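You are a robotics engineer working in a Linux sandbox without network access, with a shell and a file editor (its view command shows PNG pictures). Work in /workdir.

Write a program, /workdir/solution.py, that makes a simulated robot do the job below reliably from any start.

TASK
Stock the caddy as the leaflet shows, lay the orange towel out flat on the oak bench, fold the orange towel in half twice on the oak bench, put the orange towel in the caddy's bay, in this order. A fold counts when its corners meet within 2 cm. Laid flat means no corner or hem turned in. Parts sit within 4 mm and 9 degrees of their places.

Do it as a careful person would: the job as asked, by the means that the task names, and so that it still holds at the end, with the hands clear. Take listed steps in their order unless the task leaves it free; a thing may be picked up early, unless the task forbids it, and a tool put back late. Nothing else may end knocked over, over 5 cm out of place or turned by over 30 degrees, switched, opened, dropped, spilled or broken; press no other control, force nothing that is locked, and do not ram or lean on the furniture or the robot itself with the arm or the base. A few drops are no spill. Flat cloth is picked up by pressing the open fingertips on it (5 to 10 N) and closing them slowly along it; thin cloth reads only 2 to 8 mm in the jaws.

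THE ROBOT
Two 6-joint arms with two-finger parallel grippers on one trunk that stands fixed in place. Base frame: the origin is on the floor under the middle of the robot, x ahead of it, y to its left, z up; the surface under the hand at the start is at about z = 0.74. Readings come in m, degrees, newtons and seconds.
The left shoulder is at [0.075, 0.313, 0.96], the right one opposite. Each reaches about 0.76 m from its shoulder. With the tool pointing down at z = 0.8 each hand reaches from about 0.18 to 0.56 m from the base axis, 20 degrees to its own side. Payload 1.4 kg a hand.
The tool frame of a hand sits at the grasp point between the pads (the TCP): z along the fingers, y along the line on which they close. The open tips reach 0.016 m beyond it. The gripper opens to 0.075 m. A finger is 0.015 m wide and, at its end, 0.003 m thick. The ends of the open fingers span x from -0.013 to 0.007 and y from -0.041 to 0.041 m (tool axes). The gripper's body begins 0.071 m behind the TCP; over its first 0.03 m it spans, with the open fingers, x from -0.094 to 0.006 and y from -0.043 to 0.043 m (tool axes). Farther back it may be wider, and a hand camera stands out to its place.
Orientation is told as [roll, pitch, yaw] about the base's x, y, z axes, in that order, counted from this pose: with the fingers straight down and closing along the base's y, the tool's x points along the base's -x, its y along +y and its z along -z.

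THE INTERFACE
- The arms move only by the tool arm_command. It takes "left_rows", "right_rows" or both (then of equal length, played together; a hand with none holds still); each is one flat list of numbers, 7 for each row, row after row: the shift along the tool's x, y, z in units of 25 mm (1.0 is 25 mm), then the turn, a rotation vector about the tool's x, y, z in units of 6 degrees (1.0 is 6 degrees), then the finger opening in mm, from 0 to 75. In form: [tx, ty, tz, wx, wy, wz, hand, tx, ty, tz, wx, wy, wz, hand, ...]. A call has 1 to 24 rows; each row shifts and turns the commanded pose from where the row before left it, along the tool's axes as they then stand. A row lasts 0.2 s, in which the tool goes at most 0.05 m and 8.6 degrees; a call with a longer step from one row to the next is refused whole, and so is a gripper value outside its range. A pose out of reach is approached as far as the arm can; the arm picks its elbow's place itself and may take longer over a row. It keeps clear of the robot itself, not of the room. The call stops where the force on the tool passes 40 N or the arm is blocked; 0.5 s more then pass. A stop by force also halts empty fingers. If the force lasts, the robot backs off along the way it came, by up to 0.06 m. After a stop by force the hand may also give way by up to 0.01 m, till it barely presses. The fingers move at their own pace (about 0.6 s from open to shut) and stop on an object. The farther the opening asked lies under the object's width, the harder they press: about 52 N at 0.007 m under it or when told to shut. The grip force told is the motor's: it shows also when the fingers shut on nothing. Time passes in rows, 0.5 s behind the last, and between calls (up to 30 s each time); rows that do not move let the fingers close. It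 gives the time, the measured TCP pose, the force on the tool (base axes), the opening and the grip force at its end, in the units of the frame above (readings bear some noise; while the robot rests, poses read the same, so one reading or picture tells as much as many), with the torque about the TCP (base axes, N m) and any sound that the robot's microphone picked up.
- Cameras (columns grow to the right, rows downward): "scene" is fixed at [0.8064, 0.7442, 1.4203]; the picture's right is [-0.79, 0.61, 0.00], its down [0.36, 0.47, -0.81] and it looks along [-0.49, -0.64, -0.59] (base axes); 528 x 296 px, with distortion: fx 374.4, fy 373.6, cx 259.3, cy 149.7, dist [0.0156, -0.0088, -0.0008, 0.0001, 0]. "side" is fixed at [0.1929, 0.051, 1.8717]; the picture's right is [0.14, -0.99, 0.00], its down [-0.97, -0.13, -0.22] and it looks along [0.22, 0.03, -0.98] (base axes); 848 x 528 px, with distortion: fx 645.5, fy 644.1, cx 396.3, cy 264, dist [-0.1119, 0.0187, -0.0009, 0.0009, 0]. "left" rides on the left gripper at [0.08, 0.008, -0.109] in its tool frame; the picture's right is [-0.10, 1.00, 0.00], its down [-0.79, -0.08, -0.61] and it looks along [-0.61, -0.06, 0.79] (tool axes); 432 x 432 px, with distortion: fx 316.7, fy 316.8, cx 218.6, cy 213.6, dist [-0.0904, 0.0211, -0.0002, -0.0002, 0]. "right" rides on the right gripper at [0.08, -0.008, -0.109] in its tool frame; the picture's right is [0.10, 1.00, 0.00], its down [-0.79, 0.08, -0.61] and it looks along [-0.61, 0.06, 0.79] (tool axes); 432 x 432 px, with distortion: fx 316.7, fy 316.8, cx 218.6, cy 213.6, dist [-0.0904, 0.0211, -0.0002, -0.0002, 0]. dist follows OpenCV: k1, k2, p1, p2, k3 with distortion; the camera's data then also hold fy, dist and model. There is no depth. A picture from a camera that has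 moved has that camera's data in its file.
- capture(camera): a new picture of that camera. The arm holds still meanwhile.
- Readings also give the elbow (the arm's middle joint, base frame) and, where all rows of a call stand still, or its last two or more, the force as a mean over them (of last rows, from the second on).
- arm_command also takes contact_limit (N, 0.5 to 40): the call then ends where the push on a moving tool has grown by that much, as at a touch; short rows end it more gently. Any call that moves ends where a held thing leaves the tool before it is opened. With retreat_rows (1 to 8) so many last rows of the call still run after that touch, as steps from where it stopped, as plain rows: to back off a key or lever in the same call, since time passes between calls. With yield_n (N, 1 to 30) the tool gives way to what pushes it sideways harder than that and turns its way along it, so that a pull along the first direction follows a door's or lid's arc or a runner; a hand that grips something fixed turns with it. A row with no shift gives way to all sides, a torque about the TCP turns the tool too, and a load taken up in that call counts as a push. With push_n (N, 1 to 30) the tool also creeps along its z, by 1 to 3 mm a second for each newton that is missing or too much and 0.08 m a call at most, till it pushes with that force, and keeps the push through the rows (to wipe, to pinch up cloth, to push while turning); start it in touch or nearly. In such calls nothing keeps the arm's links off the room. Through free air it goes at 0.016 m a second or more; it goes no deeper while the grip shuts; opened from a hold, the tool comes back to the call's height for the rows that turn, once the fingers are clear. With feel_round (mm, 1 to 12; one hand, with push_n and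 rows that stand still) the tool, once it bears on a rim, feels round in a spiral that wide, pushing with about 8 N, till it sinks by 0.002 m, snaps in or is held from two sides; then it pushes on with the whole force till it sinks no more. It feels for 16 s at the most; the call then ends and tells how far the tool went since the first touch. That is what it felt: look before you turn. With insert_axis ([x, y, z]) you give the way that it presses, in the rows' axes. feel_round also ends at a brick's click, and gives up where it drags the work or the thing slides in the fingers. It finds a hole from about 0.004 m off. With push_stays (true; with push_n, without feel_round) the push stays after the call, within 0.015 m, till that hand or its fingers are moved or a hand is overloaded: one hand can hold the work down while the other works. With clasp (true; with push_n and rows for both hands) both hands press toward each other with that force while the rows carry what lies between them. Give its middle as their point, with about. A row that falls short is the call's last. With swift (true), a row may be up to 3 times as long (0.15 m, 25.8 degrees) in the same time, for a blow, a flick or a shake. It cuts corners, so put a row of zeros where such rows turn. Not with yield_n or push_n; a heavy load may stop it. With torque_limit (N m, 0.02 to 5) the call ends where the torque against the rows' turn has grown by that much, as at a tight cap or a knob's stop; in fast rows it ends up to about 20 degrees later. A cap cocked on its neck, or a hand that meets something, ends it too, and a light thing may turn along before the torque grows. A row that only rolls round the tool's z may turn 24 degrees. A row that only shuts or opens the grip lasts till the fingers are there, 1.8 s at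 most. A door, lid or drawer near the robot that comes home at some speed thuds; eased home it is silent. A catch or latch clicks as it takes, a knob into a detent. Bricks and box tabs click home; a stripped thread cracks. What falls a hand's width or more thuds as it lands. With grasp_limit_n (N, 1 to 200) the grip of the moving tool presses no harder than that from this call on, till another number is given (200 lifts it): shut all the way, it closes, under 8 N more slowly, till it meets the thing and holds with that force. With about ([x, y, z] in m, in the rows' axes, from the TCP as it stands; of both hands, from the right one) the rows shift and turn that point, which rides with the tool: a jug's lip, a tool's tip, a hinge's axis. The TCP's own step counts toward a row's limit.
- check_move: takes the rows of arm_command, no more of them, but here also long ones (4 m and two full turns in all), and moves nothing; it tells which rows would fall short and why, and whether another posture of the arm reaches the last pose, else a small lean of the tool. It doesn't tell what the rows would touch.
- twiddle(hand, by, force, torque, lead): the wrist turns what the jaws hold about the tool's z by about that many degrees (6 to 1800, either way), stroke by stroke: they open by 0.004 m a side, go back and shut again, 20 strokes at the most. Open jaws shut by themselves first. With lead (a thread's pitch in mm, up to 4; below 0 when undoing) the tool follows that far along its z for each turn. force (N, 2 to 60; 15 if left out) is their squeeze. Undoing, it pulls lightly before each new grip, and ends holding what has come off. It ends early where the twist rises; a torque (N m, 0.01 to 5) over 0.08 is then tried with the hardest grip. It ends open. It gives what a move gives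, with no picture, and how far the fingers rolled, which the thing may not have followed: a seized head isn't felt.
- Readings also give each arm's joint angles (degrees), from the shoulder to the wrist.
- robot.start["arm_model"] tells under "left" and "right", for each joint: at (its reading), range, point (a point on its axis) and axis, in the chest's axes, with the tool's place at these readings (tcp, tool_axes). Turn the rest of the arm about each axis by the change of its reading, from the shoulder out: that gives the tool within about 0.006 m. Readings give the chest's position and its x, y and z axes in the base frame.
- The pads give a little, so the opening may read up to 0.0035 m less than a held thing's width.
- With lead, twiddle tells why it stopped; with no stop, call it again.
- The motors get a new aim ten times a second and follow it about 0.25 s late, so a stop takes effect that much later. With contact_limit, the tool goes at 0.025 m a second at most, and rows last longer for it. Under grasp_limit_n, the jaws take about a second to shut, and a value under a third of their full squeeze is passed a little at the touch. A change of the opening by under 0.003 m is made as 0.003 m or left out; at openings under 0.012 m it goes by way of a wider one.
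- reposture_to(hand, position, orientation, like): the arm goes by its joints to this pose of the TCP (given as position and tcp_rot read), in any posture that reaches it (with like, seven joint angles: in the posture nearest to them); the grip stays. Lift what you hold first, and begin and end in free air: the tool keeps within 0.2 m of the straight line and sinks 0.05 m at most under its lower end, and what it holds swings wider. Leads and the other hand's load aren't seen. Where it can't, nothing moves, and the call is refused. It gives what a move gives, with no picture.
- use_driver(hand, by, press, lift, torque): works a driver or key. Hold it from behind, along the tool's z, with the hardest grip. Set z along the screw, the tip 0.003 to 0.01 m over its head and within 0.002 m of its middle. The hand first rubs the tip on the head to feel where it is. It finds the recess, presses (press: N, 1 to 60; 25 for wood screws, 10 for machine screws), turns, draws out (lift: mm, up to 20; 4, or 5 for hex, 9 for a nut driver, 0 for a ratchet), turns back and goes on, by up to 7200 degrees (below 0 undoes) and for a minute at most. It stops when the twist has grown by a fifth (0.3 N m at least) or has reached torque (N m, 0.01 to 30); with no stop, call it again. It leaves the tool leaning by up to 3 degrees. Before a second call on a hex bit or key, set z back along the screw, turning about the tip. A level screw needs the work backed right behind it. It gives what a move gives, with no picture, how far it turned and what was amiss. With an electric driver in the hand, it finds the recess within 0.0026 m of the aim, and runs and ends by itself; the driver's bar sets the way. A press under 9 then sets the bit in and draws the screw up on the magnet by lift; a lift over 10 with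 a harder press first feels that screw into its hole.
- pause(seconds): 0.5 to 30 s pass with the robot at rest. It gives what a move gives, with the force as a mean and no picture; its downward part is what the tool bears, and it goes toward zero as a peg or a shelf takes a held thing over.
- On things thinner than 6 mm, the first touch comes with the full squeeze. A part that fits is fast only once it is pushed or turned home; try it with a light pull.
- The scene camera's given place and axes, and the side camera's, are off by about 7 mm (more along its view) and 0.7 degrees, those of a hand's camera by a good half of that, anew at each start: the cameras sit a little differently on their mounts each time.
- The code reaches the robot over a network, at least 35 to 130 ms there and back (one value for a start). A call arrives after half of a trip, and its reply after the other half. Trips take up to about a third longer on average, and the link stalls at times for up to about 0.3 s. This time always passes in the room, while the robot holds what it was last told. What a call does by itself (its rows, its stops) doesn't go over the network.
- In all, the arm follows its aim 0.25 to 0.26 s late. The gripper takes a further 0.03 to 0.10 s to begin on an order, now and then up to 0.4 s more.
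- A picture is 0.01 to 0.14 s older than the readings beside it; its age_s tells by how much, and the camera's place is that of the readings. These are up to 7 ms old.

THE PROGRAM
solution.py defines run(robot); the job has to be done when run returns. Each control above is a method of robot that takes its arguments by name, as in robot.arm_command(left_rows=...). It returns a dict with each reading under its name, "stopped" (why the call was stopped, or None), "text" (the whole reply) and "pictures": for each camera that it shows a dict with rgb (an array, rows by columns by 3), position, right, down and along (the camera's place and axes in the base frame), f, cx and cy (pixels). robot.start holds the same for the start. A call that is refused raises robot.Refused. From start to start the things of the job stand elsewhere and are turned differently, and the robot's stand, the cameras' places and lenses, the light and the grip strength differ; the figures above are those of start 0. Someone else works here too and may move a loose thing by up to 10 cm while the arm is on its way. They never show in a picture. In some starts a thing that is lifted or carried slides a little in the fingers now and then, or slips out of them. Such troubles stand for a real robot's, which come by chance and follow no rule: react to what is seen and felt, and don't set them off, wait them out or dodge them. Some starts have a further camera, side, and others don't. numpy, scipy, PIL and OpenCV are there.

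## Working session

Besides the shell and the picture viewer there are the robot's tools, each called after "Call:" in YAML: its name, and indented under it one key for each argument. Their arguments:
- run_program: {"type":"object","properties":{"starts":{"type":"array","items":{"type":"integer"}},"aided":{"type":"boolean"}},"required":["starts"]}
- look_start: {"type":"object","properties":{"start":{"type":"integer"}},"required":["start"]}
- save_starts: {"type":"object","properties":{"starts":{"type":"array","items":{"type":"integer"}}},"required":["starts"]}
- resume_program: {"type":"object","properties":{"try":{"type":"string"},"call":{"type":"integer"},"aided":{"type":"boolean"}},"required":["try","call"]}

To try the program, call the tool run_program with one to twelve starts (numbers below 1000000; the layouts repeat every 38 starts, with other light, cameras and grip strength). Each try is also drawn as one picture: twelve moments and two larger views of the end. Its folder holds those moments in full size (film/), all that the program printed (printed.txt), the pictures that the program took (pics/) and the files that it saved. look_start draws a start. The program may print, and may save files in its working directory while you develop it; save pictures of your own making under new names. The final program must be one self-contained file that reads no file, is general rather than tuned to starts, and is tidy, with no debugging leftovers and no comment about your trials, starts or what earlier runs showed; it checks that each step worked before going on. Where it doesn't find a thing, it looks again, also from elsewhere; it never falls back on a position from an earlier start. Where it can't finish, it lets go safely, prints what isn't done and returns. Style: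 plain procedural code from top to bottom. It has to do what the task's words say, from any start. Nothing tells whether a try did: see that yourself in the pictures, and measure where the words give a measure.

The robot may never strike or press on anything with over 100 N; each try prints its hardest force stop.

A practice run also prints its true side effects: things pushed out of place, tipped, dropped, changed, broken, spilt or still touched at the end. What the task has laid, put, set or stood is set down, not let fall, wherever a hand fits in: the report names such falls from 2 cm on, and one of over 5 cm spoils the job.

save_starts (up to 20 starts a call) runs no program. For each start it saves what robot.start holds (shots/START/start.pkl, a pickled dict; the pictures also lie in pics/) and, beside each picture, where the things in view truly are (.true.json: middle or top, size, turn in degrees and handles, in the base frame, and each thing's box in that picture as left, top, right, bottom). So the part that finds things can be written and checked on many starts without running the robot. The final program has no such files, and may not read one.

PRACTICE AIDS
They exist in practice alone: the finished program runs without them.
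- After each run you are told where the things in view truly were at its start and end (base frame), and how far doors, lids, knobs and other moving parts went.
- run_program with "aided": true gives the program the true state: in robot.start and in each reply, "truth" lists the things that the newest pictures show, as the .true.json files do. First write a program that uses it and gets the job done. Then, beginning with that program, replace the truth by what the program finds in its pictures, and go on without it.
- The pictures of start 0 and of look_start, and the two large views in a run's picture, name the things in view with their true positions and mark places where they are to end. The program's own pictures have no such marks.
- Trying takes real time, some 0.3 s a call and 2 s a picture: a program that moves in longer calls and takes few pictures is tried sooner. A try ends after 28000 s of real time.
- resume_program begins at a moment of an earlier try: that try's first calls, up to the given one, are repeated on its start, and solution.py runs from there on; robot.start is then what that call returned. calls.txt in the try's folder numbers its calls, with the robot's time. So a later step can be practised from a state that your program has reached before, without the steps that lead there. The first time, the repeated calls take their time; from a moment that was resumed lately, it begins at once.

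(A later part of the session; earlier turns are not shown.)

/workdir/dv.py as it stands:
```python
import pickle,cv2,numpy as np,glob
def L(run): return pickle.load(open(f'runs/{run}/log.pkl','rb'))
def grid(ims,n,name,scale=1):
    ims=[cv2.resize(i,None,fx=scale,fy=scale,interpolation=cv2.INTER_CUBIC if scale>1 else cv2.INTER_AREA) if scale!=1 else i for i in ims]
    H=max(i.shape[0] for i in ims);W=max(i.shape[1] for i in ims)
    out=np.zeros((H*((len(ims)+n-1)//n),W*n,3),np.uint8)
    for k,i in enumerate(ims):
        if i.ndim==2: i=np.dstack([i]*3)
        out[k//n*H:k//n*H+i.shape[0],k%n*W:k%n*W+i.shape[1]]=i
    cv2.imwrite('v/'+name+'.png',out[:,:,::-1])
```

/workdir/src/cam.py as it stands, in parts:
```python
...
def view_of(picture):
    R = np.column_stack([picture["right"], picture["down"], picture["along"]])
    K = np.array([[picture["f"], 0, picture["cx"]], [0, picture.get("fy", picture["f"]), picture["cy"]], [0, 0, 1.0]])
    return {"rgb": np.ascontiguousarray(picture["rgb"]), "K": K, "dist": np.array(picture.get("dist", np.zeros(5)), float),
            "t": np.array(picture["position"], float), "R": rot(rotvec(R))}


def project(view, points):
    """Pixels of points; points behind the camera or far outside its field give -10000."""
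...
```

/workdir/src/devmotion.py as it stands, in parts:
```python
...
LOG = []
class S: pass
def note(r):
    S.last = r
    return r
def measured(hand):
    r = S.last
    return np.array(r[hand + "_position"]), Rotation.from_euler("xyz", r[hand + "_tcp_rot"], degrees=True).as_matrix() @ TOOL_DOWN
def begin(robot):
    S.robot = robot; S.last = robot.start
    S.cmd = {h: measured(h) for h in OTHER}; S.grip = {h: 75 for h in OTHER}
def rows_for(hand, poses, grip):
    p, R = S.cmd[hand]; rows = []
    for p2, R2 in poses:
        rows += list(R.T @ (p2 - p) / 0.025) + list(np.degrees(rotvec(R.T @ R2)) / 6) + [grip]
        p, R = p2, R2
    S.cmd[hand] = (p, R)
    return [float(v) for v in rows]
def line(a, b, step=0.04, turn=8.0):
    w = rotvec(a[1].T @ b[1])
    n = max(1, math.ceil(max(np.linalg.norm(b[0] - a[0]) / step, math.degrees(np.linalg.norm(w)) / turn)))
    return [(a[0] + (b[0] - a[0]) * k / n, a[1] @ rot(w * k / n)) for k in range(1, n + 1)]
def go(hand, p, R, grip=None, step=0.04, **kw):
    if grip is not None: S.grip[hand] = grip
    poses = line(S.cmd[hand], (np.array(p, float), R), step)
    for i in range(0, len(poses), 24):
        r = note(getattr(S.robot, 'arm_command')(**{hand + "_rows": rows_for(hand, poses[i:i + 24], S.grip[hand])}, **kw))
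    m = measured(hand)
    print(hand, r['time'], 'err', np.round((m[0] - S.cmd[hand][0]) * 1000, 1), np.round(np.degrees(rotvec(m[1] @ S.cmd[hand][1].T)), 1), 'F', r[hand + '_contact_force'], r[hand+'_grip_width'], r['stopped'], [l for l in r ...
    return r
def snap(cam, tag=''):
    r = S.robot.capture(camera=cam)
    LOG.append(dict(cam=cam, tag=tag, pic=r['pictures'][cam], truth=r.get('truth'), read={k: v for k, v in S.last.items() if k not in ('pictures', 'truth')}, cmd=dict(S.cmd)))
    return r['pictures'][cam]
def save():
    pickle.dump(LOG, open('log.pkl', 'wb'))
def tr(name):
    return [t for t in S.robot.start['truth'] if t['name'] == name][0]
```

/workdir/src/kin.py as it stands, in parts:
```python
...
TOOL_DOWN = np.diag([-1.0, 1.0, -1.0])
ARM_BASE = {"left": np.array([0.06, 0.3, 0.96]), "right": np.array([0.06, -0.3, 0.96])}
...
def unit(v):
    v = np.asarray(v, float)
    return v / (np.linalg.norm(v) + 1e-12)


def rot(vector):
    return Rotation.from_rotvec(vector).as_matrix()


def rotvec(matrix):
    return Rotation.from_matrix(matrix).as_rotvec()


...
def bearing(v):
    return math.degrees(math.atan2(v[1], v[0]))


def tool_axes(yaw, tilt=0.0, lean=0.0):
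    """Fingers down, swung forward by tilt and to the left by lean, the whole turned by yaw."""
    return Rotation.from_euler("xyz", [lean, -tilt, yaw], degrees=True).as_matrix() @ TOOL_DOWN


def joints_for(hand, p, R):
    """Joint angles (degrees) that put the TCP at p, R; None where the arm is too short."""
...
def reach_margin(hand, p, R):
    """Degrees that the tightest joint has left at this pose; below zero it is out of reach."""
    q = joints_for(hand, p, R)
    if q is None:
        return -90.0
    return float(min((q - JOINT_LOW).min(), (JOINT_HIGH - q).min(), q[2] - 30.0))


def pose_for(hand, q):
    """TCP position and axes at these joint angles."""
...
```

```bash
cd /workdir
python3 - <<'E'
s=open('src/devmotion.py').read()
s=s.replace("    print(hand, r['time']","    log(hand, r['time'], np.round(m[0],4)")
s+='''
def log(*a):
    with open('log.txt','a') as f: print(*a,file=f)
def go2(L, Rr, grips=None, step=0.04, **kw):
    if grips: S.grip.update(left=grips[0], right=grips[1])
    T = dict(left=(np.array(L[0],float),L[1]), right=(np.array(Rr[0],float),Rr[1]))
    n = max(len(line(S.cmd[h], T[h], step)) for h in T)
    P = {}
    for h in T:
        a,b=S.cmd[h],T[h]; w = rotvec(a[1].T @ b[1])
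        P[h] = [(a[0] + (b[0] - a[0]) * k / n, a[1] @ rot(w * k / n)) for k in range(1, n + 1)]
    for i in range(0, n, 24):
        r = note(S.robot.arm_command(**{h + "_rows": rows_for(h, P[h][i:i + 24], S.grip[h]) for h in T}, **kw))
    for hand in T:
        m = measured(hand)
        log(hand, r['time'], np.round(m[0],4), 'err', np.round((m[0] - S.cmd[hand][0]) * 1000, 1), 'F', r[hand + '_contact_force'], r[hand+'_grip_width'], r['stopped'], [l for l in r['text'].split('\\n') if 'short' in l or 'sound' in l])
def raw(hand, rows, **kw):
    r = note(S.robot.arm_command(**{hand + "_rows": [float(v) for v in rows]}, **kw)); S.grip[hand]=rows[-1]
    log('raw', hand, r['time'], r[hand+'_position'], r[hand+'_tcp_rot'], 'F', r[hand + '_contact_force'], r.get(hand+'_mean force'), r[hand+'_grip_width'], r[hand+'_grip_force'], r['stopped'], [l for l in r['text'].split('\\n') if not l.startswith(('left_','right_','time','chest','left joints','right joints'))])
    return r
def towel():
    r=S.last.get('truth') or []
    return [t for t in r if t['name']=='orange towel']
'''
open('src/devmotion.py','w').write(s)
E
cat > exp.py <<'E'
def pinch(h, p, R, w):
    go(h, [p[0],p[1],0.80], R, w); go(h, [p[0],p[1],0.772], R, w)
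    snap(h,'pre')
    go(h, [p[0],p[1],0.73], R, w, step=0.004, contact_limit=5)
    raw(h,[0,0,0,0,0,0,w]*2)
    raw(h,[0,0,0,0,0,0,w]*5, push_n=7)
    snap(h,'press')
    rows=[]
    for g in np.linspace(w,0,10): rows+=[0,0,0,0,0,0,g]
    raw(h,rows+[0,0,0,0,0,0,0]*3, push_n=7)
    raw(h,[0,0,0,0,0,0,0]*2)
    S.cmd[h]=measured(h)
    go(h, [p[0],p[1],0.79], R, 0, step=0.01)
    snap(h,'lift')
def run(robot):
    begin(robot)
    c = np.array(tr('orange towel')['own_corners']); m=np.array(tr('orange towel')['centre'])
    a=c[3]+0.025*unit((m-c[3])*[1,1,0]); b=c[2]+0.025*unit((m-c[2])*[1,1,0])
    def ori(h,p):
        for t in range(0,50,5):
            R=tool_axes(bearing(p-ARM_BASE[h])*0.5,t)
            if reach_margin(h,np.array([p[0],p[1],0.82]),R)>0: return R
    Ra,Rb=ori('left',a),ori('right',b)
    go2(([a[0]-.03,a[1],0.93],tool_axes(0,25)),([0.3,-0.3,0.95],tool_axes(0,20)))
    pinch('left',a,Ra,36); snap('side')
    go('right',[b[0]-.03,b[1]-.03,0.87],tool_axes(20,25))
    pinch('right',b,Rb,36); snap('side'); log(LOG[-1]['truth'])
    y=m[1]-0.04
    R=tool_axes(0,35)
    go2(([0.45,y+0.1,1.08],R),([0.45,y-0.1,1.08],R),step=0.025)
    snap('side');snap('scene')
    for w in (0.115,0.125,0.135,0.145):
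        go2(([0.45,y+w,1.08],R),([0.45,y-w,1.08],R),step=0.005); snap('side'); log([t for t in LOG[-1]['truth'] if 'towel' in t['name']])
    snap('scene'); snap('left'); snap('right')
    save()
E
cat src/kin.py src/devmotion.py exp.py > solution.py
```

```text
(no output)
```

Call:
run_program:
  starts: [8,1]
  aided: true

```text
start 8: the program ran to its end; ended at 50 s after 40 calls; force stops 0; side effects: care towel is still touched; picture: runs/005_start8/film.png
truly, at the start (base frame, m): grey cleaning caddy middle [0.414, -0.446, 0.754], turned -95.0 degrees; blue screen spray middle [0.488, 0.322, 0.808], turned -93.0 degrees; red air blower middle [0.413, 0.324, 0.808], turned -93.0 degrees; white swab tube middle [0.419, 0.252, 0.787], turned -93.0 degrees; yellow key brush middle [0.492, 0.251, 0.798], turned -108.0 degrees; green gel tub middle [0.318, 0.329, 0.772], turned -93.0 degrees; purple lube bottle middle [0.291, 0.258, 0.786], turned -93.0 degrees; pink keycap puller middle [0.354, 0.255, 0.798], turned -93.0 degrees; orange towel middle [0.341, 0.014, 0.757], its own corners [[0.293, 0.04, 0.743], [0.279, -0.092, 0.753], [0.469, -0.011, 0.743], [0.359, 0.17, 0.744]], 41% lying open; oak bench top [0.557, -0.07, 0.74], turned -90.0 degrees; caddy's bay top [0.356, -0.441, 0.746], turned -95.0 degrees; beige supplies tray middle [0.391, 0.291, 0.746], turned -93.0 degrees; caddy leaflet middle [0.741, -0.097, 0.873], turned -102.0 degrees
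truly, at the end (base frame, m): grey cleaning caddy middle [0.414, -0.446, 0.754], turned -95.0 degrees; blue screen spray middle [0.488, 0.322, 0.808], turned -93.0 degrees; red air blower middle [0.413, 0.324, 0.808], turned -93.0 degrees; white swab tube middle [0.419, 0.252, 0.787], turned -93.0 degrees; yellow key brush middle [0.492, 0.251, 0.798], turned -108.0 degrees; green gel tub middle [0.318, 0.329, 0.772], turned -93.0 degrees; purple lube bottle middle [0.291, 0.258, 0.786], turned -93.0 degrees; pink keycap puller middle [0.354, 0.255, 0.798], turned -93.0 degrees; orange towel middle [0.433, -0.157, 0.875], its own corners [[0.416, -0.037, 0.743], [0.41, -0.204, 0.757], [0.508, -0.182, 0.974], [0.489, -0.131, 0.832]], 18% lying open; oak bench top [0.557, -0.07, 0.74], turned -90.0 degrees; caddy's bay top [0.356, -0.441, 0.746], turned -95.0 degrees; beige supplies tray middle [0.391, 0.291, 0.746], turned -93.0 degrees; caddy leaflet middle [0.741, -0.097, 0.873], turned -102.0 degrees

start 1: the program ran to its end; ended at 38 s after 40 calls; force stops 0; side effects: care towel is still touched; picture: runs/005_start1/film.png
truly, at the start (base frame, m): grey cleaning caddy middle [0.46, -0.345, 0.754], turned -93.0 degrees; blue screen spray middle [0.426, 0.383, 0.808], turned -83.0 degrees; red air blower middle [0.351, 0.372, 0.808], turned -83.0 degrees; white swab tube middle [0.37, 0.302, 0.787], turned -83.0 degrees; yellow key brush middle [0.633, 0.315, 0.794], turned 119.0 degrees; green gel tub middle [0.257, 0.36, 0.772], turned -83.0 degrees; purple lube bottle middle [0.243, 0.286, 0.786], turned -83.0 degrees; pink keycap puller middle [0.305, 0.294, 0.798], turned -83.0 degrees; orange towel middle [0.35, 0.088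, 0.758], its own corners [[0.304, 0.114, 0.743], [0.292, -0.018, 0.748], [0.483, 0.074, 0.743], [0.372, 0.226, 0.744]], 38% lying open; oak bench top [0.557, 0.03, 0.74], turned -90.0 degrees; caddy's bay top [0.401, -0.342, 0.746], turned -93.0 degrees; beige supplies tray middle [0.336, 0.336, 0.746], turned -83.0 degrees; caddy leaflet middle [0.679, 0.039, 0.873], turned -85.0 degrees
truly, at the end (base frame, m): grey cleaning caddy middle [0.46, -0.345, 0.754], turned -93.0 degrees; blue screen spray middle [0.426, 0.383, 0.808], turned -83.0 degrees; red air blower middle [0.351, 0.372, 0.808], turned -83.0 degrees; white swab tube middle [0.37, 0.302, 0.787], turned -83.0 degrees; yellow key brush middle [0.633, 0.315, 0.794], turned 119.0 degrees; green gel tub middle [0.257, 0.36, 0.772], turned -83.0 degrees; purple lube bottle middle [0.243, 0.286, 0.786], turned -83.0 degrees; pink keycap puller middle [0.305, 0.294, 0.798], turned -83.0 degrees; orange towel middle [0.47, 0.171, 0.855], its own corners [[0.426, 0.142, 0.762], [0.404, 0.051, 0.743], [0.493, 0.244, 0.819], [0.47, 0.204, 1.029]], 23% lying open; oak bench top [0.557, 0.03, 0.74], turned -90.0 degrees; caddy's bay top [0.401, -0.342, 0.746], turned -93.0 degrees; caddy leaflet middle [0.679, 0.039, 0.873], turned -85.0 degrees; beige supplies tray middle [0.336, 0.336, 0.746], turned -83.0 degrees
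```

```bash
cd /workdir; cut -c1-420 runs/005_start1/log.txt; python3 -c "
from dv import *
l=L('005_start1'); grid([e['pic']['rgb'] for e in l if e['cam'] in('left','right')][:16],4,'a',.8);grid([e['pic']['rgb'] for e in l if e['cam'] in('side',)][:3]+[e['pic']['rgb'] for e in l if e['cam'] in('side',)][-1:],2,'b')
"
```

```text
left 1.8 [0.3384 0.2009 0.9291] err [ 0.3 -0.4 -0.9] F [3.8, -0.4, 1.2] 0.0749 None []
right 1.8 [ 0.2988 -0.3002  0.9514] err [-1.2 -0.2  1.4] F [3.3, 1.1, 1.6] 0.0749 None []
left 3.1 [0.3701 0.2003 0.8015] err [ 2.  -1.   1.5] [ 0.2 -0.6  0.3] F [-3.2, 0.8, -0.1] 0.0359 None []
left 3.9 [0.3729 0.199  0.7763] err [ 4.8 -2.3  4.3] [ 0.2 -0.8  0.3] F [-1.9, 0.4, 1.6] 0.0359 None []
left 6.1 [0.3714 0.1998 0.7601] err [ 3.3 -1.5 30.1] [ 0.2 -0.6  0.2] F [0.1, -1.2, 0.0] 0.0359 stopped in row 8 (left hand): the force on the tool changed by as much as was asked; the commanded pose now lies on the row's line, as far along as the tool got []
raw left 7.0 [0.3714, 0.1997, 0.7601] [0.3, -0.7, -8.7] F [0.9, -0.3, 1.3] [0.12, -0.09, 0.8] 0.0359 0.1 None []
raw left 8.6 [0.3723, 0.1994, 0.7576] [0.3, -0.8, -8.7] F [-1.2, 0.5, 6.3] [-1.14, 0.35, 5.08] 0.0359 0.0 None []
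raw left 17.2 [0.3726, 0.1965, 0.7569] [-0.6, -0.6, -8.7] F [-2.3, 0.9, 9.9] [-1.37, 0.34, 9.12] 0.0031 21.3 None []
raw left 18.1 [0.3726, 0.1965, 0.7569] [-0.6, -0.6, -8.7] F [-1.5, 0.0, 8.6] [-1.57, 0.1, 9.43] 0.0031 21.4 None []
left 19.5 [0.3663 0.2014 0.7709] err [ -1.8   0.1 -19.1] [0.2 0.3 0.2] F [1.6, -1.1, -0.1] 0.0027 None []
right 22.2 [0.427  0.0452 0.8731] err [-1.1 -1.4  3.1] [ 0.3 -0.  -0.2] F [-4.7, -4.8, -0.2] 0.0749 None []
right 23.4 [0.4576 0.0786 0.8052] err [-0.5  2.   5.2] [ 0.4 -0.2 -0.6] F [-6.4, -5.6, -0.2] 0.0359 None []
right 24.1 [0.4576 0.0786 0.8053] err [-0.5  2.  33.3] [ 0.4 -0.2 -0.6] F [-3.9, -3.2, 1.1] 0.0359 None ['right hand out of reach, approached as far as the arm can: row 1 (row 1: the arm would meet the other arm; short by 0.027 m and 0.0 degrees)']
right 24.9 [0.4577 0.0785 0.8053] err [-0.4  1.9 75.3] [ 0.4 -0.2 -0.6] F [-4.5, -4.3, -0.5] 0.0359 None ['right hand out of reach, approached as far as the arm can: row 1 (row 1: the arm would meet the other arm; short by 0.004 m and 0.0 degrees)']
raw right 25.9 [0.4577, 0.0785, 0.8053] [0.3, -20.3, 21.0] F [-3.7, -4.1, 0.4] [-3.9, -3.84, 0.02] 0.0359 0.0 None []
raw right 26.6 [0.4578, 0.0785, 0.8053] [0.3, -20.3, 21.0] F [-4.5, -3.2, 1.3] None 0.0359 0.1 None ["right hand out of reach, approached as far as the arm can: row 1 (row 1: the arm would meet the robot's body; short by 0.0 m and 0.0 degrees)"]
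raw right 27.4 [0.4586, 0.0787, 0.8032] [0.2, -20.3, 21.0] F [-3.8, -3.2, 0.5] None 0.0359 0.1 None ["right hand out of reach, approached as far as the arm can: row 1 (row 1: the arm would meet the robot's body; short by 0.0 m and 0.0 degrees)"]
raw right 28.6 [0.4586, 0.0781, 0.8025] [0.2, -20.1, 21.3] F [0.4, 2.4, 0.4] [0.95, 1.43, 0.72] 0.0 41.4 None []
right 29.3 [0.4586 0.0781 0.8024] err [ 0.5  1.5 12.4] [ 0.2 -0.  -0.3] F [1.6, 1.9, 0.8] 0.0 None ['right hand out of reach, approached as far as the arm can: row 1 (row 1: the arm would meet the other arm; short by 0.006 m and 0.0 degrees)']
[{'name': 'grey cleaning caddy', 'centre': [0.46, -0.345, 0.754], 'size': [0.24, 0.328, 0.028], 'yaw': -93.0, 'tilt': 0, 'foot_top_z': [0.74, 0.768]}, {'name': 'blue screen spray', 'centre': [0.426, 0.383, 0.808], 'size': [0.036, 0.036, 0.128], 'yaw': -83.0, 'tilt': 0, 'foot_top_z': [0.744, 0.872]}, {'name': 'red air blower', 'centre': [0.351, 0.372, 0.808], 'size': [0.05, 0.05, 0.128], 'yaw': -83.0, 'tilt': 0, 'foot
left 32.6 [0.4458 0.1482 1.058 ] err [ -4.2   0.2 -22. ] F [-3.4, 2.4, -4.3] 0.0027 None []
right 32.6 [ 0.4488 -0.0496  1.0883] err [-1.2  2.4  8.3] F [-3.6, -3.0, -3.9] 0.0 None []
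left 34.1 [0.4471 0.1605 1.0596] err [ -2.9  -2.5 -20.4] F [3.2, -2.3, 1.3] 0.0027 None []
right 34.1 [ 0.4507 -0.0653  1.0842] err [0.7 1.7 4.2] F [3.6, 2.6, 3.0] 0.0 None []
[{'name': 'orange towel', 'centre': [0.47, 0.144, 0.855], 'corners': [[0.411, 0.226, 0.75], [0.389, 0.038, 0.743], [0.518, 0.054, 0.764], [0.508, 0.208, 0.818]], 'top_z': 1.063, 'own_corners': [[0.416, 0.123, 0.762], [0.389, 0.038, 0.743], [0.508, 0.208, 0.818], [0.47, 0.176, 1.028]], 'lies_open': 0.24}]
left 35.3 [0.448  0.1712 1.0597] err [ -2.   -1.8 -20.3] F [2.1, -0.9, 1.4] 0.0027 None []
right 35.3 [ 0.4501 -0.0754  1.0833] err [0.1 1.6 3.3] F [3.1, 3.4, 3.5] 0.0 None []
[{'name': 'orange towel', 'centre': [0.469, 0.152, 0.855], 'corners': [[0.409, 0.229, 0.749], [0.39, 0.04, 0.743], [0.503, 0.054, 0.756], [0.508, 0.227, 0.818]], 'top_z': 1.063, 'own_corners': [[0.426, 0.125, 0.761], [0.39, 0.04, 0.743], [0.508, 0.227, 0.818], [0.471, 0.186, 1.028]], 'lies_open': 0.24}]
left 36.5 [0.4465 0.1802 1.06  ] err [ -3.5  -2.8 -20. ] F [3.7, -1.4, 1.9] 0.0027 None []
right 36.5 [ 0.45   -0.0848  1.0838] err [0.  2.2 3.8] F [3.8, 2.6, 2.7] 0.0 None []
[{'name': 'orange towel', 'centre': [0.469, 0.162, 0.855], 'corners': [[0.506, 0.221, 0.873], [0.403, 0.235, 0.75], [0.398, 0.046, 0.743], [0.51, 0.067, 0.755]], 'top_z': 1.063, 'own_corners': [[0.427, 0.135, 0.762], [0.398, 0.046, 0.743], [0.492, 0.235, 0.819], [0.469, 0.195, 1.029]], 'lies_open': 0.24}]
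left 37.6 [0.4475 0.1903 1.0595] err [ -2.5  -2.7 -20.5] F [0.7, -0.6, 0.2] 0.0027 None []
right 37.6 [ 0.4503 -0.0944  1.084 ] err [0.3 2.6 4. ] F [1.7, 1.4, 1.7] 0.0 None []
[{'name': 'orange towel', 'centre': [0.47, 0.172, 0.855], 'corners': [[0.508, 0.234, 0.874], [0.397, 0.24, 0.75], [0.404, 0.051, 0.743], [0.515, 0.08, 0.754]], 'top_z': 1.063, 'own_corners': [[0.429, 0.142, 0.762], [0.404, 0.051, 0.743], [0.492, 0.247, 0.82], [0.47, 0.205, 1.029]], 'lies_open': 0.23}]
```

View /workdir/v/a.png

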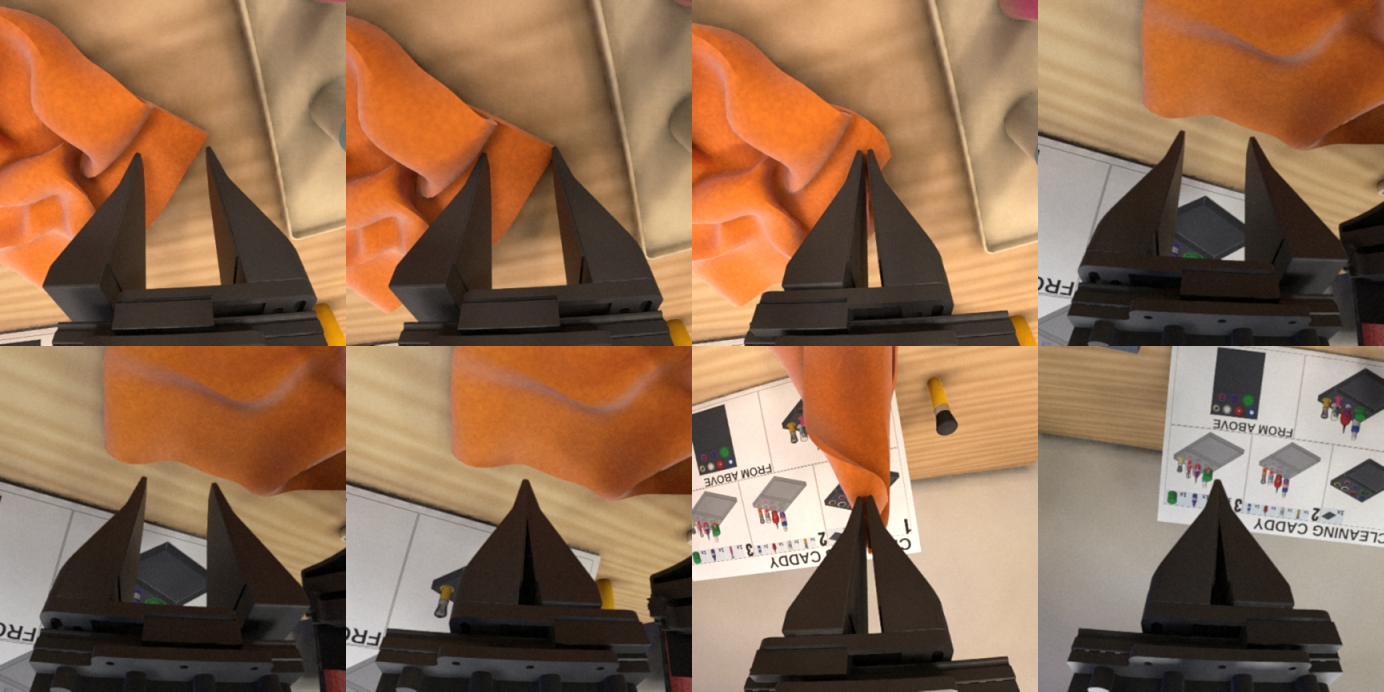

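View /workdir/v/b.png

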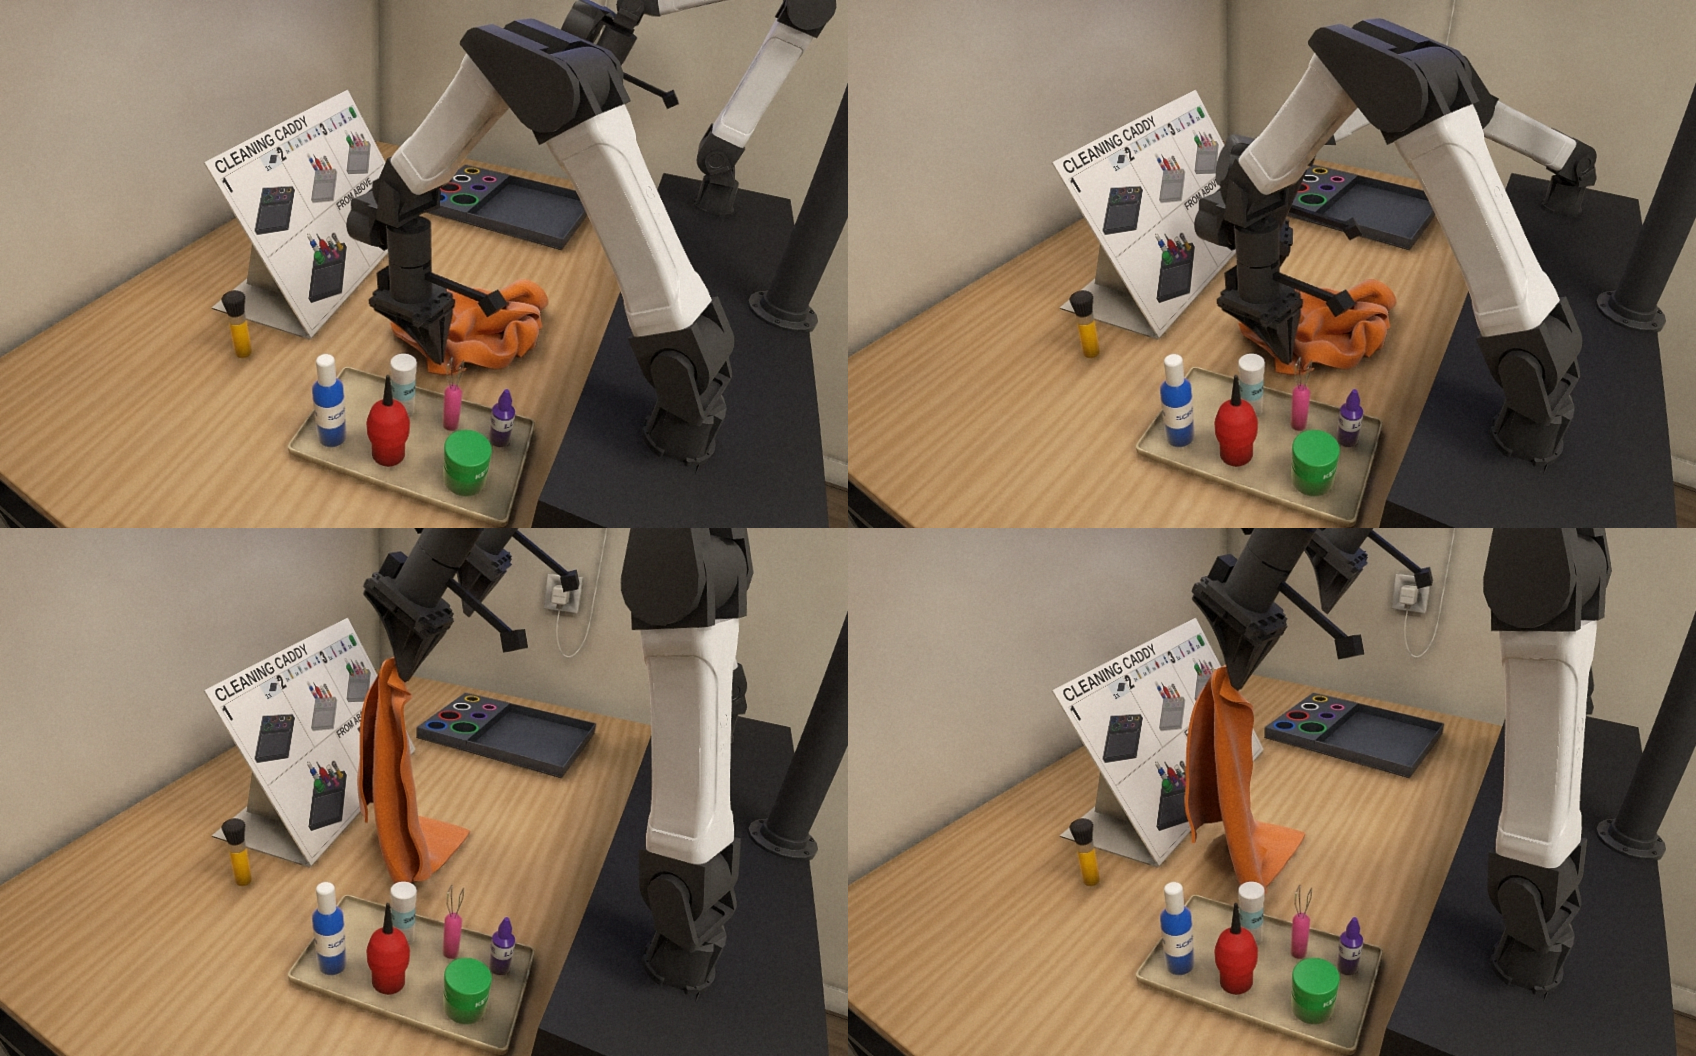

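```bash
cd /workdir
cat > exp.py <<'E'
def run(robot):
    begin(robot)
    np.set_printoptions(suppress=True,linewidth=200)
    go2(([0.25,0.25,0.95],tool_axes(-60,30)),([0.40,-0.12,0.88],tool_axes(20,0)))
    for yaw,tilt in ((0,0),(90,0),(-60,0)):
        go('right',[0.40,-0.05,0.88],tool_axes(yaw,tilt)); 
        go('left',[0.40,0.22,0.97],tool_axes(-90,15)); snap('left')
    go('left',[0.25,0.35,0.95],tool_axes(0,10))
    go('right',[0.45,-0.25,0.86],tool_axes(10,10))
    q=joints_for('right',*S.cmd['right']); out=[]
    for k in range(2):
      for d in [1]*6+[-1]*10+[1]*6+[0]*2:
        q=q+d*np.array([.15,.15,-.15,.25,.25,.25])*(1 if k==0 else 3)
        go('right',*pose_for('right',q))
        qm=joints_for('right',*measured('right')); log('Q',d,np.round(qm-q,2))
    save()
E
cat src/kin.py src/devmotion.py exp.py > solution.py
```

```text
(no output)
```

Call:
run_program:
  starts: [5,6]

```text
start 5: the program ran to its end; ended at 61 s after 60 calls; force stops 0; side effects: none; picture: runs/006_start5/film.png
truly, at the start (base frame, m): grey cleaning caddy middle [0.473, -0.293, 0.754], turned 22.0 degrees; blue screen spray middle [0.518, 0.356, 0.808], turned -89.0 degrees; red air blower middle [0.443, 0.353, 0.808], turned -89.0 degrees; white swab tube middle [0.454, 0.281, 0.787], turned -89.0 degrees; yellow key brush middle [0.59, 0.271, 0.794], turned -43.0 degrees; green gel tub middle [0.348, 0.351, 0.772], turned -89.0 degrees; purple lube bottle middle [0.326, 0.279, 0.786], turned -89.0 degrees; pink keycap puller middle [0.389, 0.28, 0.798], turned -89.0 degrees; orange towel middle [0.514, 0.112, 0.758], its own corners [[0.478, 0.151, 0.743], [0.403, 0.051, 0.75], [0.649, 0.05, 0.743], [0.6, 0.24, 0.744]], 38% lying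 open; oak bench top [0.658, 0.03, 0.74], turned -90.0 degrees; caddy's bay top [0.495, -0.347, 0.746], turned 22.0 degrees; beige supplies tray middle [0.424, 0.318, 0.746], turned -89.0 degrees
truly, at the end (base frame, m): grey cleaning caddy middle [0.473, -0.293, 0.754], turned 22.0 degrees; blue screen spray middle [0.518, 0.356, 0.808], turned -89.0 degrees; red air blower middle [0.443, 0.353, 0.808], turned -89.0 degrees; white swab tube middle [0.454, 0.281, 0.787], turned -89.0 degrees; yellow key brush middle [0.59, 0.271, 0.794], turned -43.0 degrees; green gel tub middle [0.348, 0.351, 0.772], turned -89.0 degrees; purple lube bottle middle [0.326, 0.279, 0.786], turned -89.0 degrees; pink keycap puller middle [0.389, 0.28, 0.798], turned -89.0 degrees; orange towel middle [0.514, 0.112, 0.758], its own corners [[0.478, 0.151, 0.743], [0.403, 0.051, 0.75], [0.649, 0.05, 0.743], [0.6, 0.24, 0.744]], 38% lying open; oak bench top [0.658, 0.03, 0.74], turned -90.0 degrees; caddy's bay top [0.495, -0.347, 0.746], turned 22.0 degrees; beige supplies tray middle [0.424, 0.318, 0.746], turned -89.0 degrees; caddy leaflet middle [0.811, -0.065, 0.873], turned -92.0 degrees; light tiles plug middle [0.55, -0.623, 1.0], turned -180.0 degrees; light tiles lead middle [0.492, -0.637, 1.012]

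start 6: the program ran to its end; ended at 59 s after 60 calls; force stops 0; side effects: none; picture: runs/006_start6/film.png
truly, at the start (base frame, m): grey cleaning caddy middle [0.451, -0.374, 0.754], turned 66.0 degrees; blue screen spray middle [0.461, 0.409, 0.808], turned -93.0 degrees; red air blower middle [0.386, 0.411, 0.808], turned -93.0 degrees; white swab tube middle [0.392, 0.339, 0.787], turned -93.0 degrees; yellow key brush middle [0.494, 0.276, 0.794], turned 173.0 degrees; green gel tub middle [0.291, 0.416, 0.772], turned -93.0 degrees; purple lube bottle middle [0.264, 0.346, 0.786], turned -93.0 degrees; pink keycap puller middle [0.327, 0.342, 0.798], turned -93.0 degrees; orange towel middle [0.414, 0.112, 0.758], its own corners [[0.378, 0.151, 0.743], [0.303, 0.051, 0.75], [0.549, 0.05, 0.743], [0.5, 0.24, 0.744]], 38% lying open; oak bench top [0.557, 0.03, 0.74], turned -90.0 degrees; caddy's bay top [0.505, -0.398, 0.746], turned 66.0 degrees; beige supplies tray middle [0.364, 0.378, 0.746], turned -93.0 degrees
truly, at the end (base frame, m): grey cleaning caddy middle [0.451, -0.374, 0.754], turned 66.0 degrees; blue screen spray middle [0.461, 0.409, 0.808], turned -93.0 degrees; red air blower middle [0.386, 0.411, 0.808], turned -93.0 degrees; white swab tube middle [0.392, 0.339, 0.787], turned -93.0 degrees; yellow key brush middle [0.494, 0.276, 0.794], turned 173.0 degrees; green gel tub middle [0.291, 0.416, 0.772], turned -93.0 degrees; purple lube bottle middle [0.264, 0.346, 0.786], turned -93.0 degrees; pink keycap puller middle [0.327, 0.342, 0.798], turned -93.0 degrees; orange towel middle [0.414, 0.112, 0.758], its own corners [[0.378, 0.151, 0.743], [0.303, 0.051, 0.75], [0.549, 0.05, 0.743], [0.5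, 0.24, 0.744]], 38% lying open; oak bench top [0.557, 0.03, 0.74], turned -90.0 degrees; caddy's bay top [0.505, -0.398, 0.746], turned 66.0 degrees; beige supplies tray middle [0.364, 0.378, 0.746], turned -93.0 degrees; caddy leaflet middle [0.66, 0.036, 0.873], turned -93.0 degrees; light tiles plug middle [0.45, -0.623, 1.0], turned -180.0 degrees; light tiles lead middle [0.392, -0.637, 1.012]
```

```bash
cd /workdir; paste <(grep ^Q runs/006_start5/log.txt) <(grep ^Q runs/006_start6/log.txt); grep -c short runs/006*/log.txt; cat > t1.py <<'E'
exec(open('src/kin.py').read());exec(open('src/cam.py').read())
from dv import *
ims=[]
for e in L('006_start5'):
    v=view_of(e['pic']); r=e['read'];h='right'
    p=np.array(r[h+'_position']); R=Rotation.from_euler('xyz',r[h+'_tcp_rot'],degrees=True).as_matrix()@TOOL_DOWN
    im=cv2.resize((255*(v['rgb']/255.)**.6).astype(np.uint8),None,fx=2,fy=2)
    for lo,hi in (((-.013,-.041,.006),(.007,.041,.016)),((-.094,-.043,-.101),(.006,.043,-.071)),((.07,-.018,-.119),(.09,.002,-.099))):
        import itertools
        C=np.array(list(itertools.product(*zip(lo,hi)))); U=(project(v,p+C@R.T)*2).astype(int)
        for i in range(8):
            for b in (1,2,4):
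                if not i&b: cv2.line(im,tuple(U[i]),tuple(U[i|b]),(0,255,0),1)
    ims.append(im[100:800,100:760])
grid(ims,3,'a')
E
python3 t1.py
```

```text
Q 1 [-0.01  0.42  0.36 -0.43 -0.2  -0.12]	Q 1 [ 0.05  0.7  -0.25 -0.01 -0.43  0.04]
Q 1 [-0.04  0.35  0.28 -0.12 -0.29 -0.25]	Q 1 [ 0.06  0.57 -0.17 -0.   -0.58 -0.25]
Q 1 [-0.08  0.21  0.37 -0.31 -0.37 -0.3 ]	Q 1 [-0.07  0.53 -0.15  0.29 -0.46 -0.48]
Q 1 [-0.05  0.03  0.27 -0.19 -0.45 -0.37]	Q 1 [-0.13  0.31  0.03 -0.02 -0.36 -0.35]
Q 1 [-0.   -0.06  0.31 -0.18 -0.44 -0.42]	Q 1 [-0.27  0.26  0.04  0.18 -0.14 -0.49]
Q 1 [ 0.01 -0.18  0.35 -0.34 -0.41 -0.51]	Q 1 [-0.18  0.06  0.3  -0.23 -0.42 -0.51]
Q -1 [-0.03 -0.05  0.04 -0.01 -0.14 -0.35]	Q -1 [-0.18  0.29  0.02  0.17 -0.17 -0.3 ]
Q -1 [ 0.09  0.02 -0.11  0.22 -0.   -0.03]	Q -1 [-0.06  0.33 -0.04  0.14  0.1  -0.09]
Q -1 [ 0.19  0.22 -0.23  0.08  0.06  0.18]	Q -1 [ 0.04  0.47 -0.16  0.36  0.14  0.21]
Q -1 [ 0.24  0.37 -0.38  0.34  0.35  0.22]	Q -1 [ 0.11  0.61 -0.33  0.33  0.11  0.39]
Q -1 [ 0.21  0.45 -0.28  0.2   0.41  0.4 ]	Q -1 [ 0.25  0.78 -0.39  0.18  0.23  0.23]
Q -1 [ 0.16  0.67 -0.5   0.44  0.15  0.15]	Q -1 [ 0.28  0.8  -0.17 -0.02  0.31  0.37]
Q -1 [ 0.3   0.76 -0.6   0.59  0.22  0.3 ]	Q -1 [ 0.12  1.02 -0.42  0.15  0.32  0.32]
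Q -1 [ 0.21  0.81 -0.4   0.29  0.41  0.41]	Q -1 [ 0.13  0.99 -0.4   0.29  0.26  0.03]
Q -1 [ 0.14  0.69 -0.4   0.33  0.3  -0.05]	Q -1 [0.2  0.59 0.01 0.01 0.05 0.21]
Q -1 [ 0.17  0.9  -0.54  0.51  0.49 -0.01]	Q -1 [ 0.18  0.76 -0.13  0.23  0.33  0.29]
Q 1 [ 0.12  0.74 -0.37  0.15  0.24 -0.26]	Q 1 [ 0.09  0.62 -0.01  0.    0.09  0.  ]
Q 1 [ 0.07  0.58 -0.23 -0.08  0.02 -0.12]	Q 1 [-0.02  0.47  0.09 -0.19 -0.07 -0.21]
Q 1 [ 0.01  0.37  0.04 -0.18 -0.14 -0.38]	Q 1 [-0.05  0.33  0.22 -0.32 -0.13 -0.44]
Q 1 [-0.06  0.32  0.01 -0.03 -0.12 -0.55]	Q 1 [-0.17  0.14  0.44 -0.59 -0.34 -0.36]
Q 1 [-0.07  0.08  0.25 -0.28 -0.28 -0.18]	Q 1 [-0.22  0.02  0.49 -0.16 -0.23 -0.53]
Q 1 [-0.06 -0.05  0.36 -0.5  -0.25 -0.27]	Q 1 [-0.25 -0.09  0.22  0.19 -0.11 -0.65]
Q 0 [-0.02 -0.06  0.35 -0.49 -0.36 -0.23]	Q 0 [-0.22 -0.09  0.2   0.21 -0.12 -0.62]
Q 0 [-0.06 -0.03  0.31 -0.47 -0.25 -0.27]	Q 0 [-0.22 -0.09  0.2   0.21 -0.12 -0.62]
Q 1 [-0.03 -0.36  0.5  -0.46 -0.24 -0.35]	Q 1 [-0.25 -0.52  0.36  0.03 -0.44 -0.37]
Q 1 [ 0.01 -0.52  0.17 -0.03 -0.35 -0.13]	Q 1 [-0.16 -0.59  0.29 -0.07 -0.28 -0.58]
Q 1 [-0.09 -0.69  0.64 -0.3  -0.27 -0.42]	Q 1 [-0.31 -0.79  0.61 -0.37 -0.27 -0.45]
Q 1 [ 0.   -0.55  0.46 -0.27 -0.55 -0.14]	Q 1 [-0.29 -0.59  0.53 -0.19 -0.52 -0.33]
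Q 1 [-0.13 -0.54  0.37 -0.29 -0.23 -0.47]	Q 1 [-0.38 -0.75  0.73 -0.62 -0.41 -0.72]
Q 1 [ 0.01 -0.63  0.52 -0.61 -0.48 -0.13]	Q 1 [-0.23 -0.65  0.53 -0.25 -0.51 -0.67]
Q -1 [ 0.3  -0.17  0.03  0.23 -0.07  0.06]	Q -1 [-0.   -0.24  0.13 -0.09  0.03 -0.04]
Q -1 [ 0.28  0.2  -0.29  0.1   0.23  0.14]	Q -1 [ 0.29  0.27 -0.44  0.18  0.14  0.05]
Q -1 [ 0.15  0.75 -0.75  0.71  0.44  0.3 ]	Q -1 [-0.01  0.63 -0.63  0.42  0.36  0.15]
Q -1 [ 0.28  1.04 -0.87  0.84  0.2   0.14]	Q -1 [ 0.15  0.93 -0.3   0.18  0.21  0.11]
Q -1 [ 0.23  1.03 -0.66  0.4   0.14  0.3 ]	Q -1 [ 0.21  0.96 -0.35  0.06  0.22  0.48]
Q -1 [ 0.1   0.88 -0.4   0.26  0.57 -0.01]	Q -1 [ 0.14  0.98 -0.47  0.32  0.34  0.12]
Q -1 [ 0.13  1.12 -0.63  0.67  0.41  0.22]	Q -1 [ 0.15  0.97 -0.5   0.29  0.39  0.44]
Q -1 [ 0.21  0.98 -0.72  0.59  0.4  -0.07]	Q -1 [ 0.01  0.89 -0.36  0.03  0.48  0.13]
Q -1 [ 0.19  0.72 -0.44  0.35  0.32  0.13]	Q -1 [ 0.15  0.95 -0.49  0.28  0.42  0.09]
Q -1 [ 0.2   1.08 -0.73  0.64  0.22  0.26]	Q -1 [ 0.15  1.1  -0.62  0.43  0.41  0.31]
Q 1 [ 0.02  0.6  -0.22 -0.08 -0.09 -0.23]	Q 1 [-0.07  0.53 -0.06 -0.27 -0.06 -0.32]
Q 1 [-0.13  0.1   0.34 -0.53 -0.16 -0.49]	Q 1 [-0.25  0.09  0.29 -0.17 -0.33 -0.23]
Q 1 [-0.   -0.18  0.13 -0.13 -0.37 -0.09]	Q 1 [-0.32 -0.28  0.23 -0.14 -0.29 -0.5 ]
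Q 1 [-0.04 -0.58  0.33 -0.44 -0.22 -0.34]	Q 1 [-0.31 -0.51  0.34 -0.22 -0.35 -0.22]
Q 1 [-0.2  -0.26 -0.03 -0.13 -0.05 -0.22]	Q 1 [-0.33 -0.65  0.53 -0.5  -0.21 -0.44]
Q 1 [-0.09 -0.46  0.35 -0.46 -0.3  -0.41]	Q 1 [-0.12 -0.78  0.54 -0.23 -0.57 -0.65]
Q 0 [-0.09 -0.47  0.34 -0.44 -0.3  -0.41]	Q 0 [-0.12 -0.76  0.51 -0.22 -0.57 -0.65]
Q 0 [-0.09 -0.47  0.34 -0.44 -0.3  -0.41]	Q 0 [-0.12 -0.76  0.51 -0.22 -0.57 -0.65]
runs/006_start5/log.txt:0
runs/006_start6/log.txt:0
```

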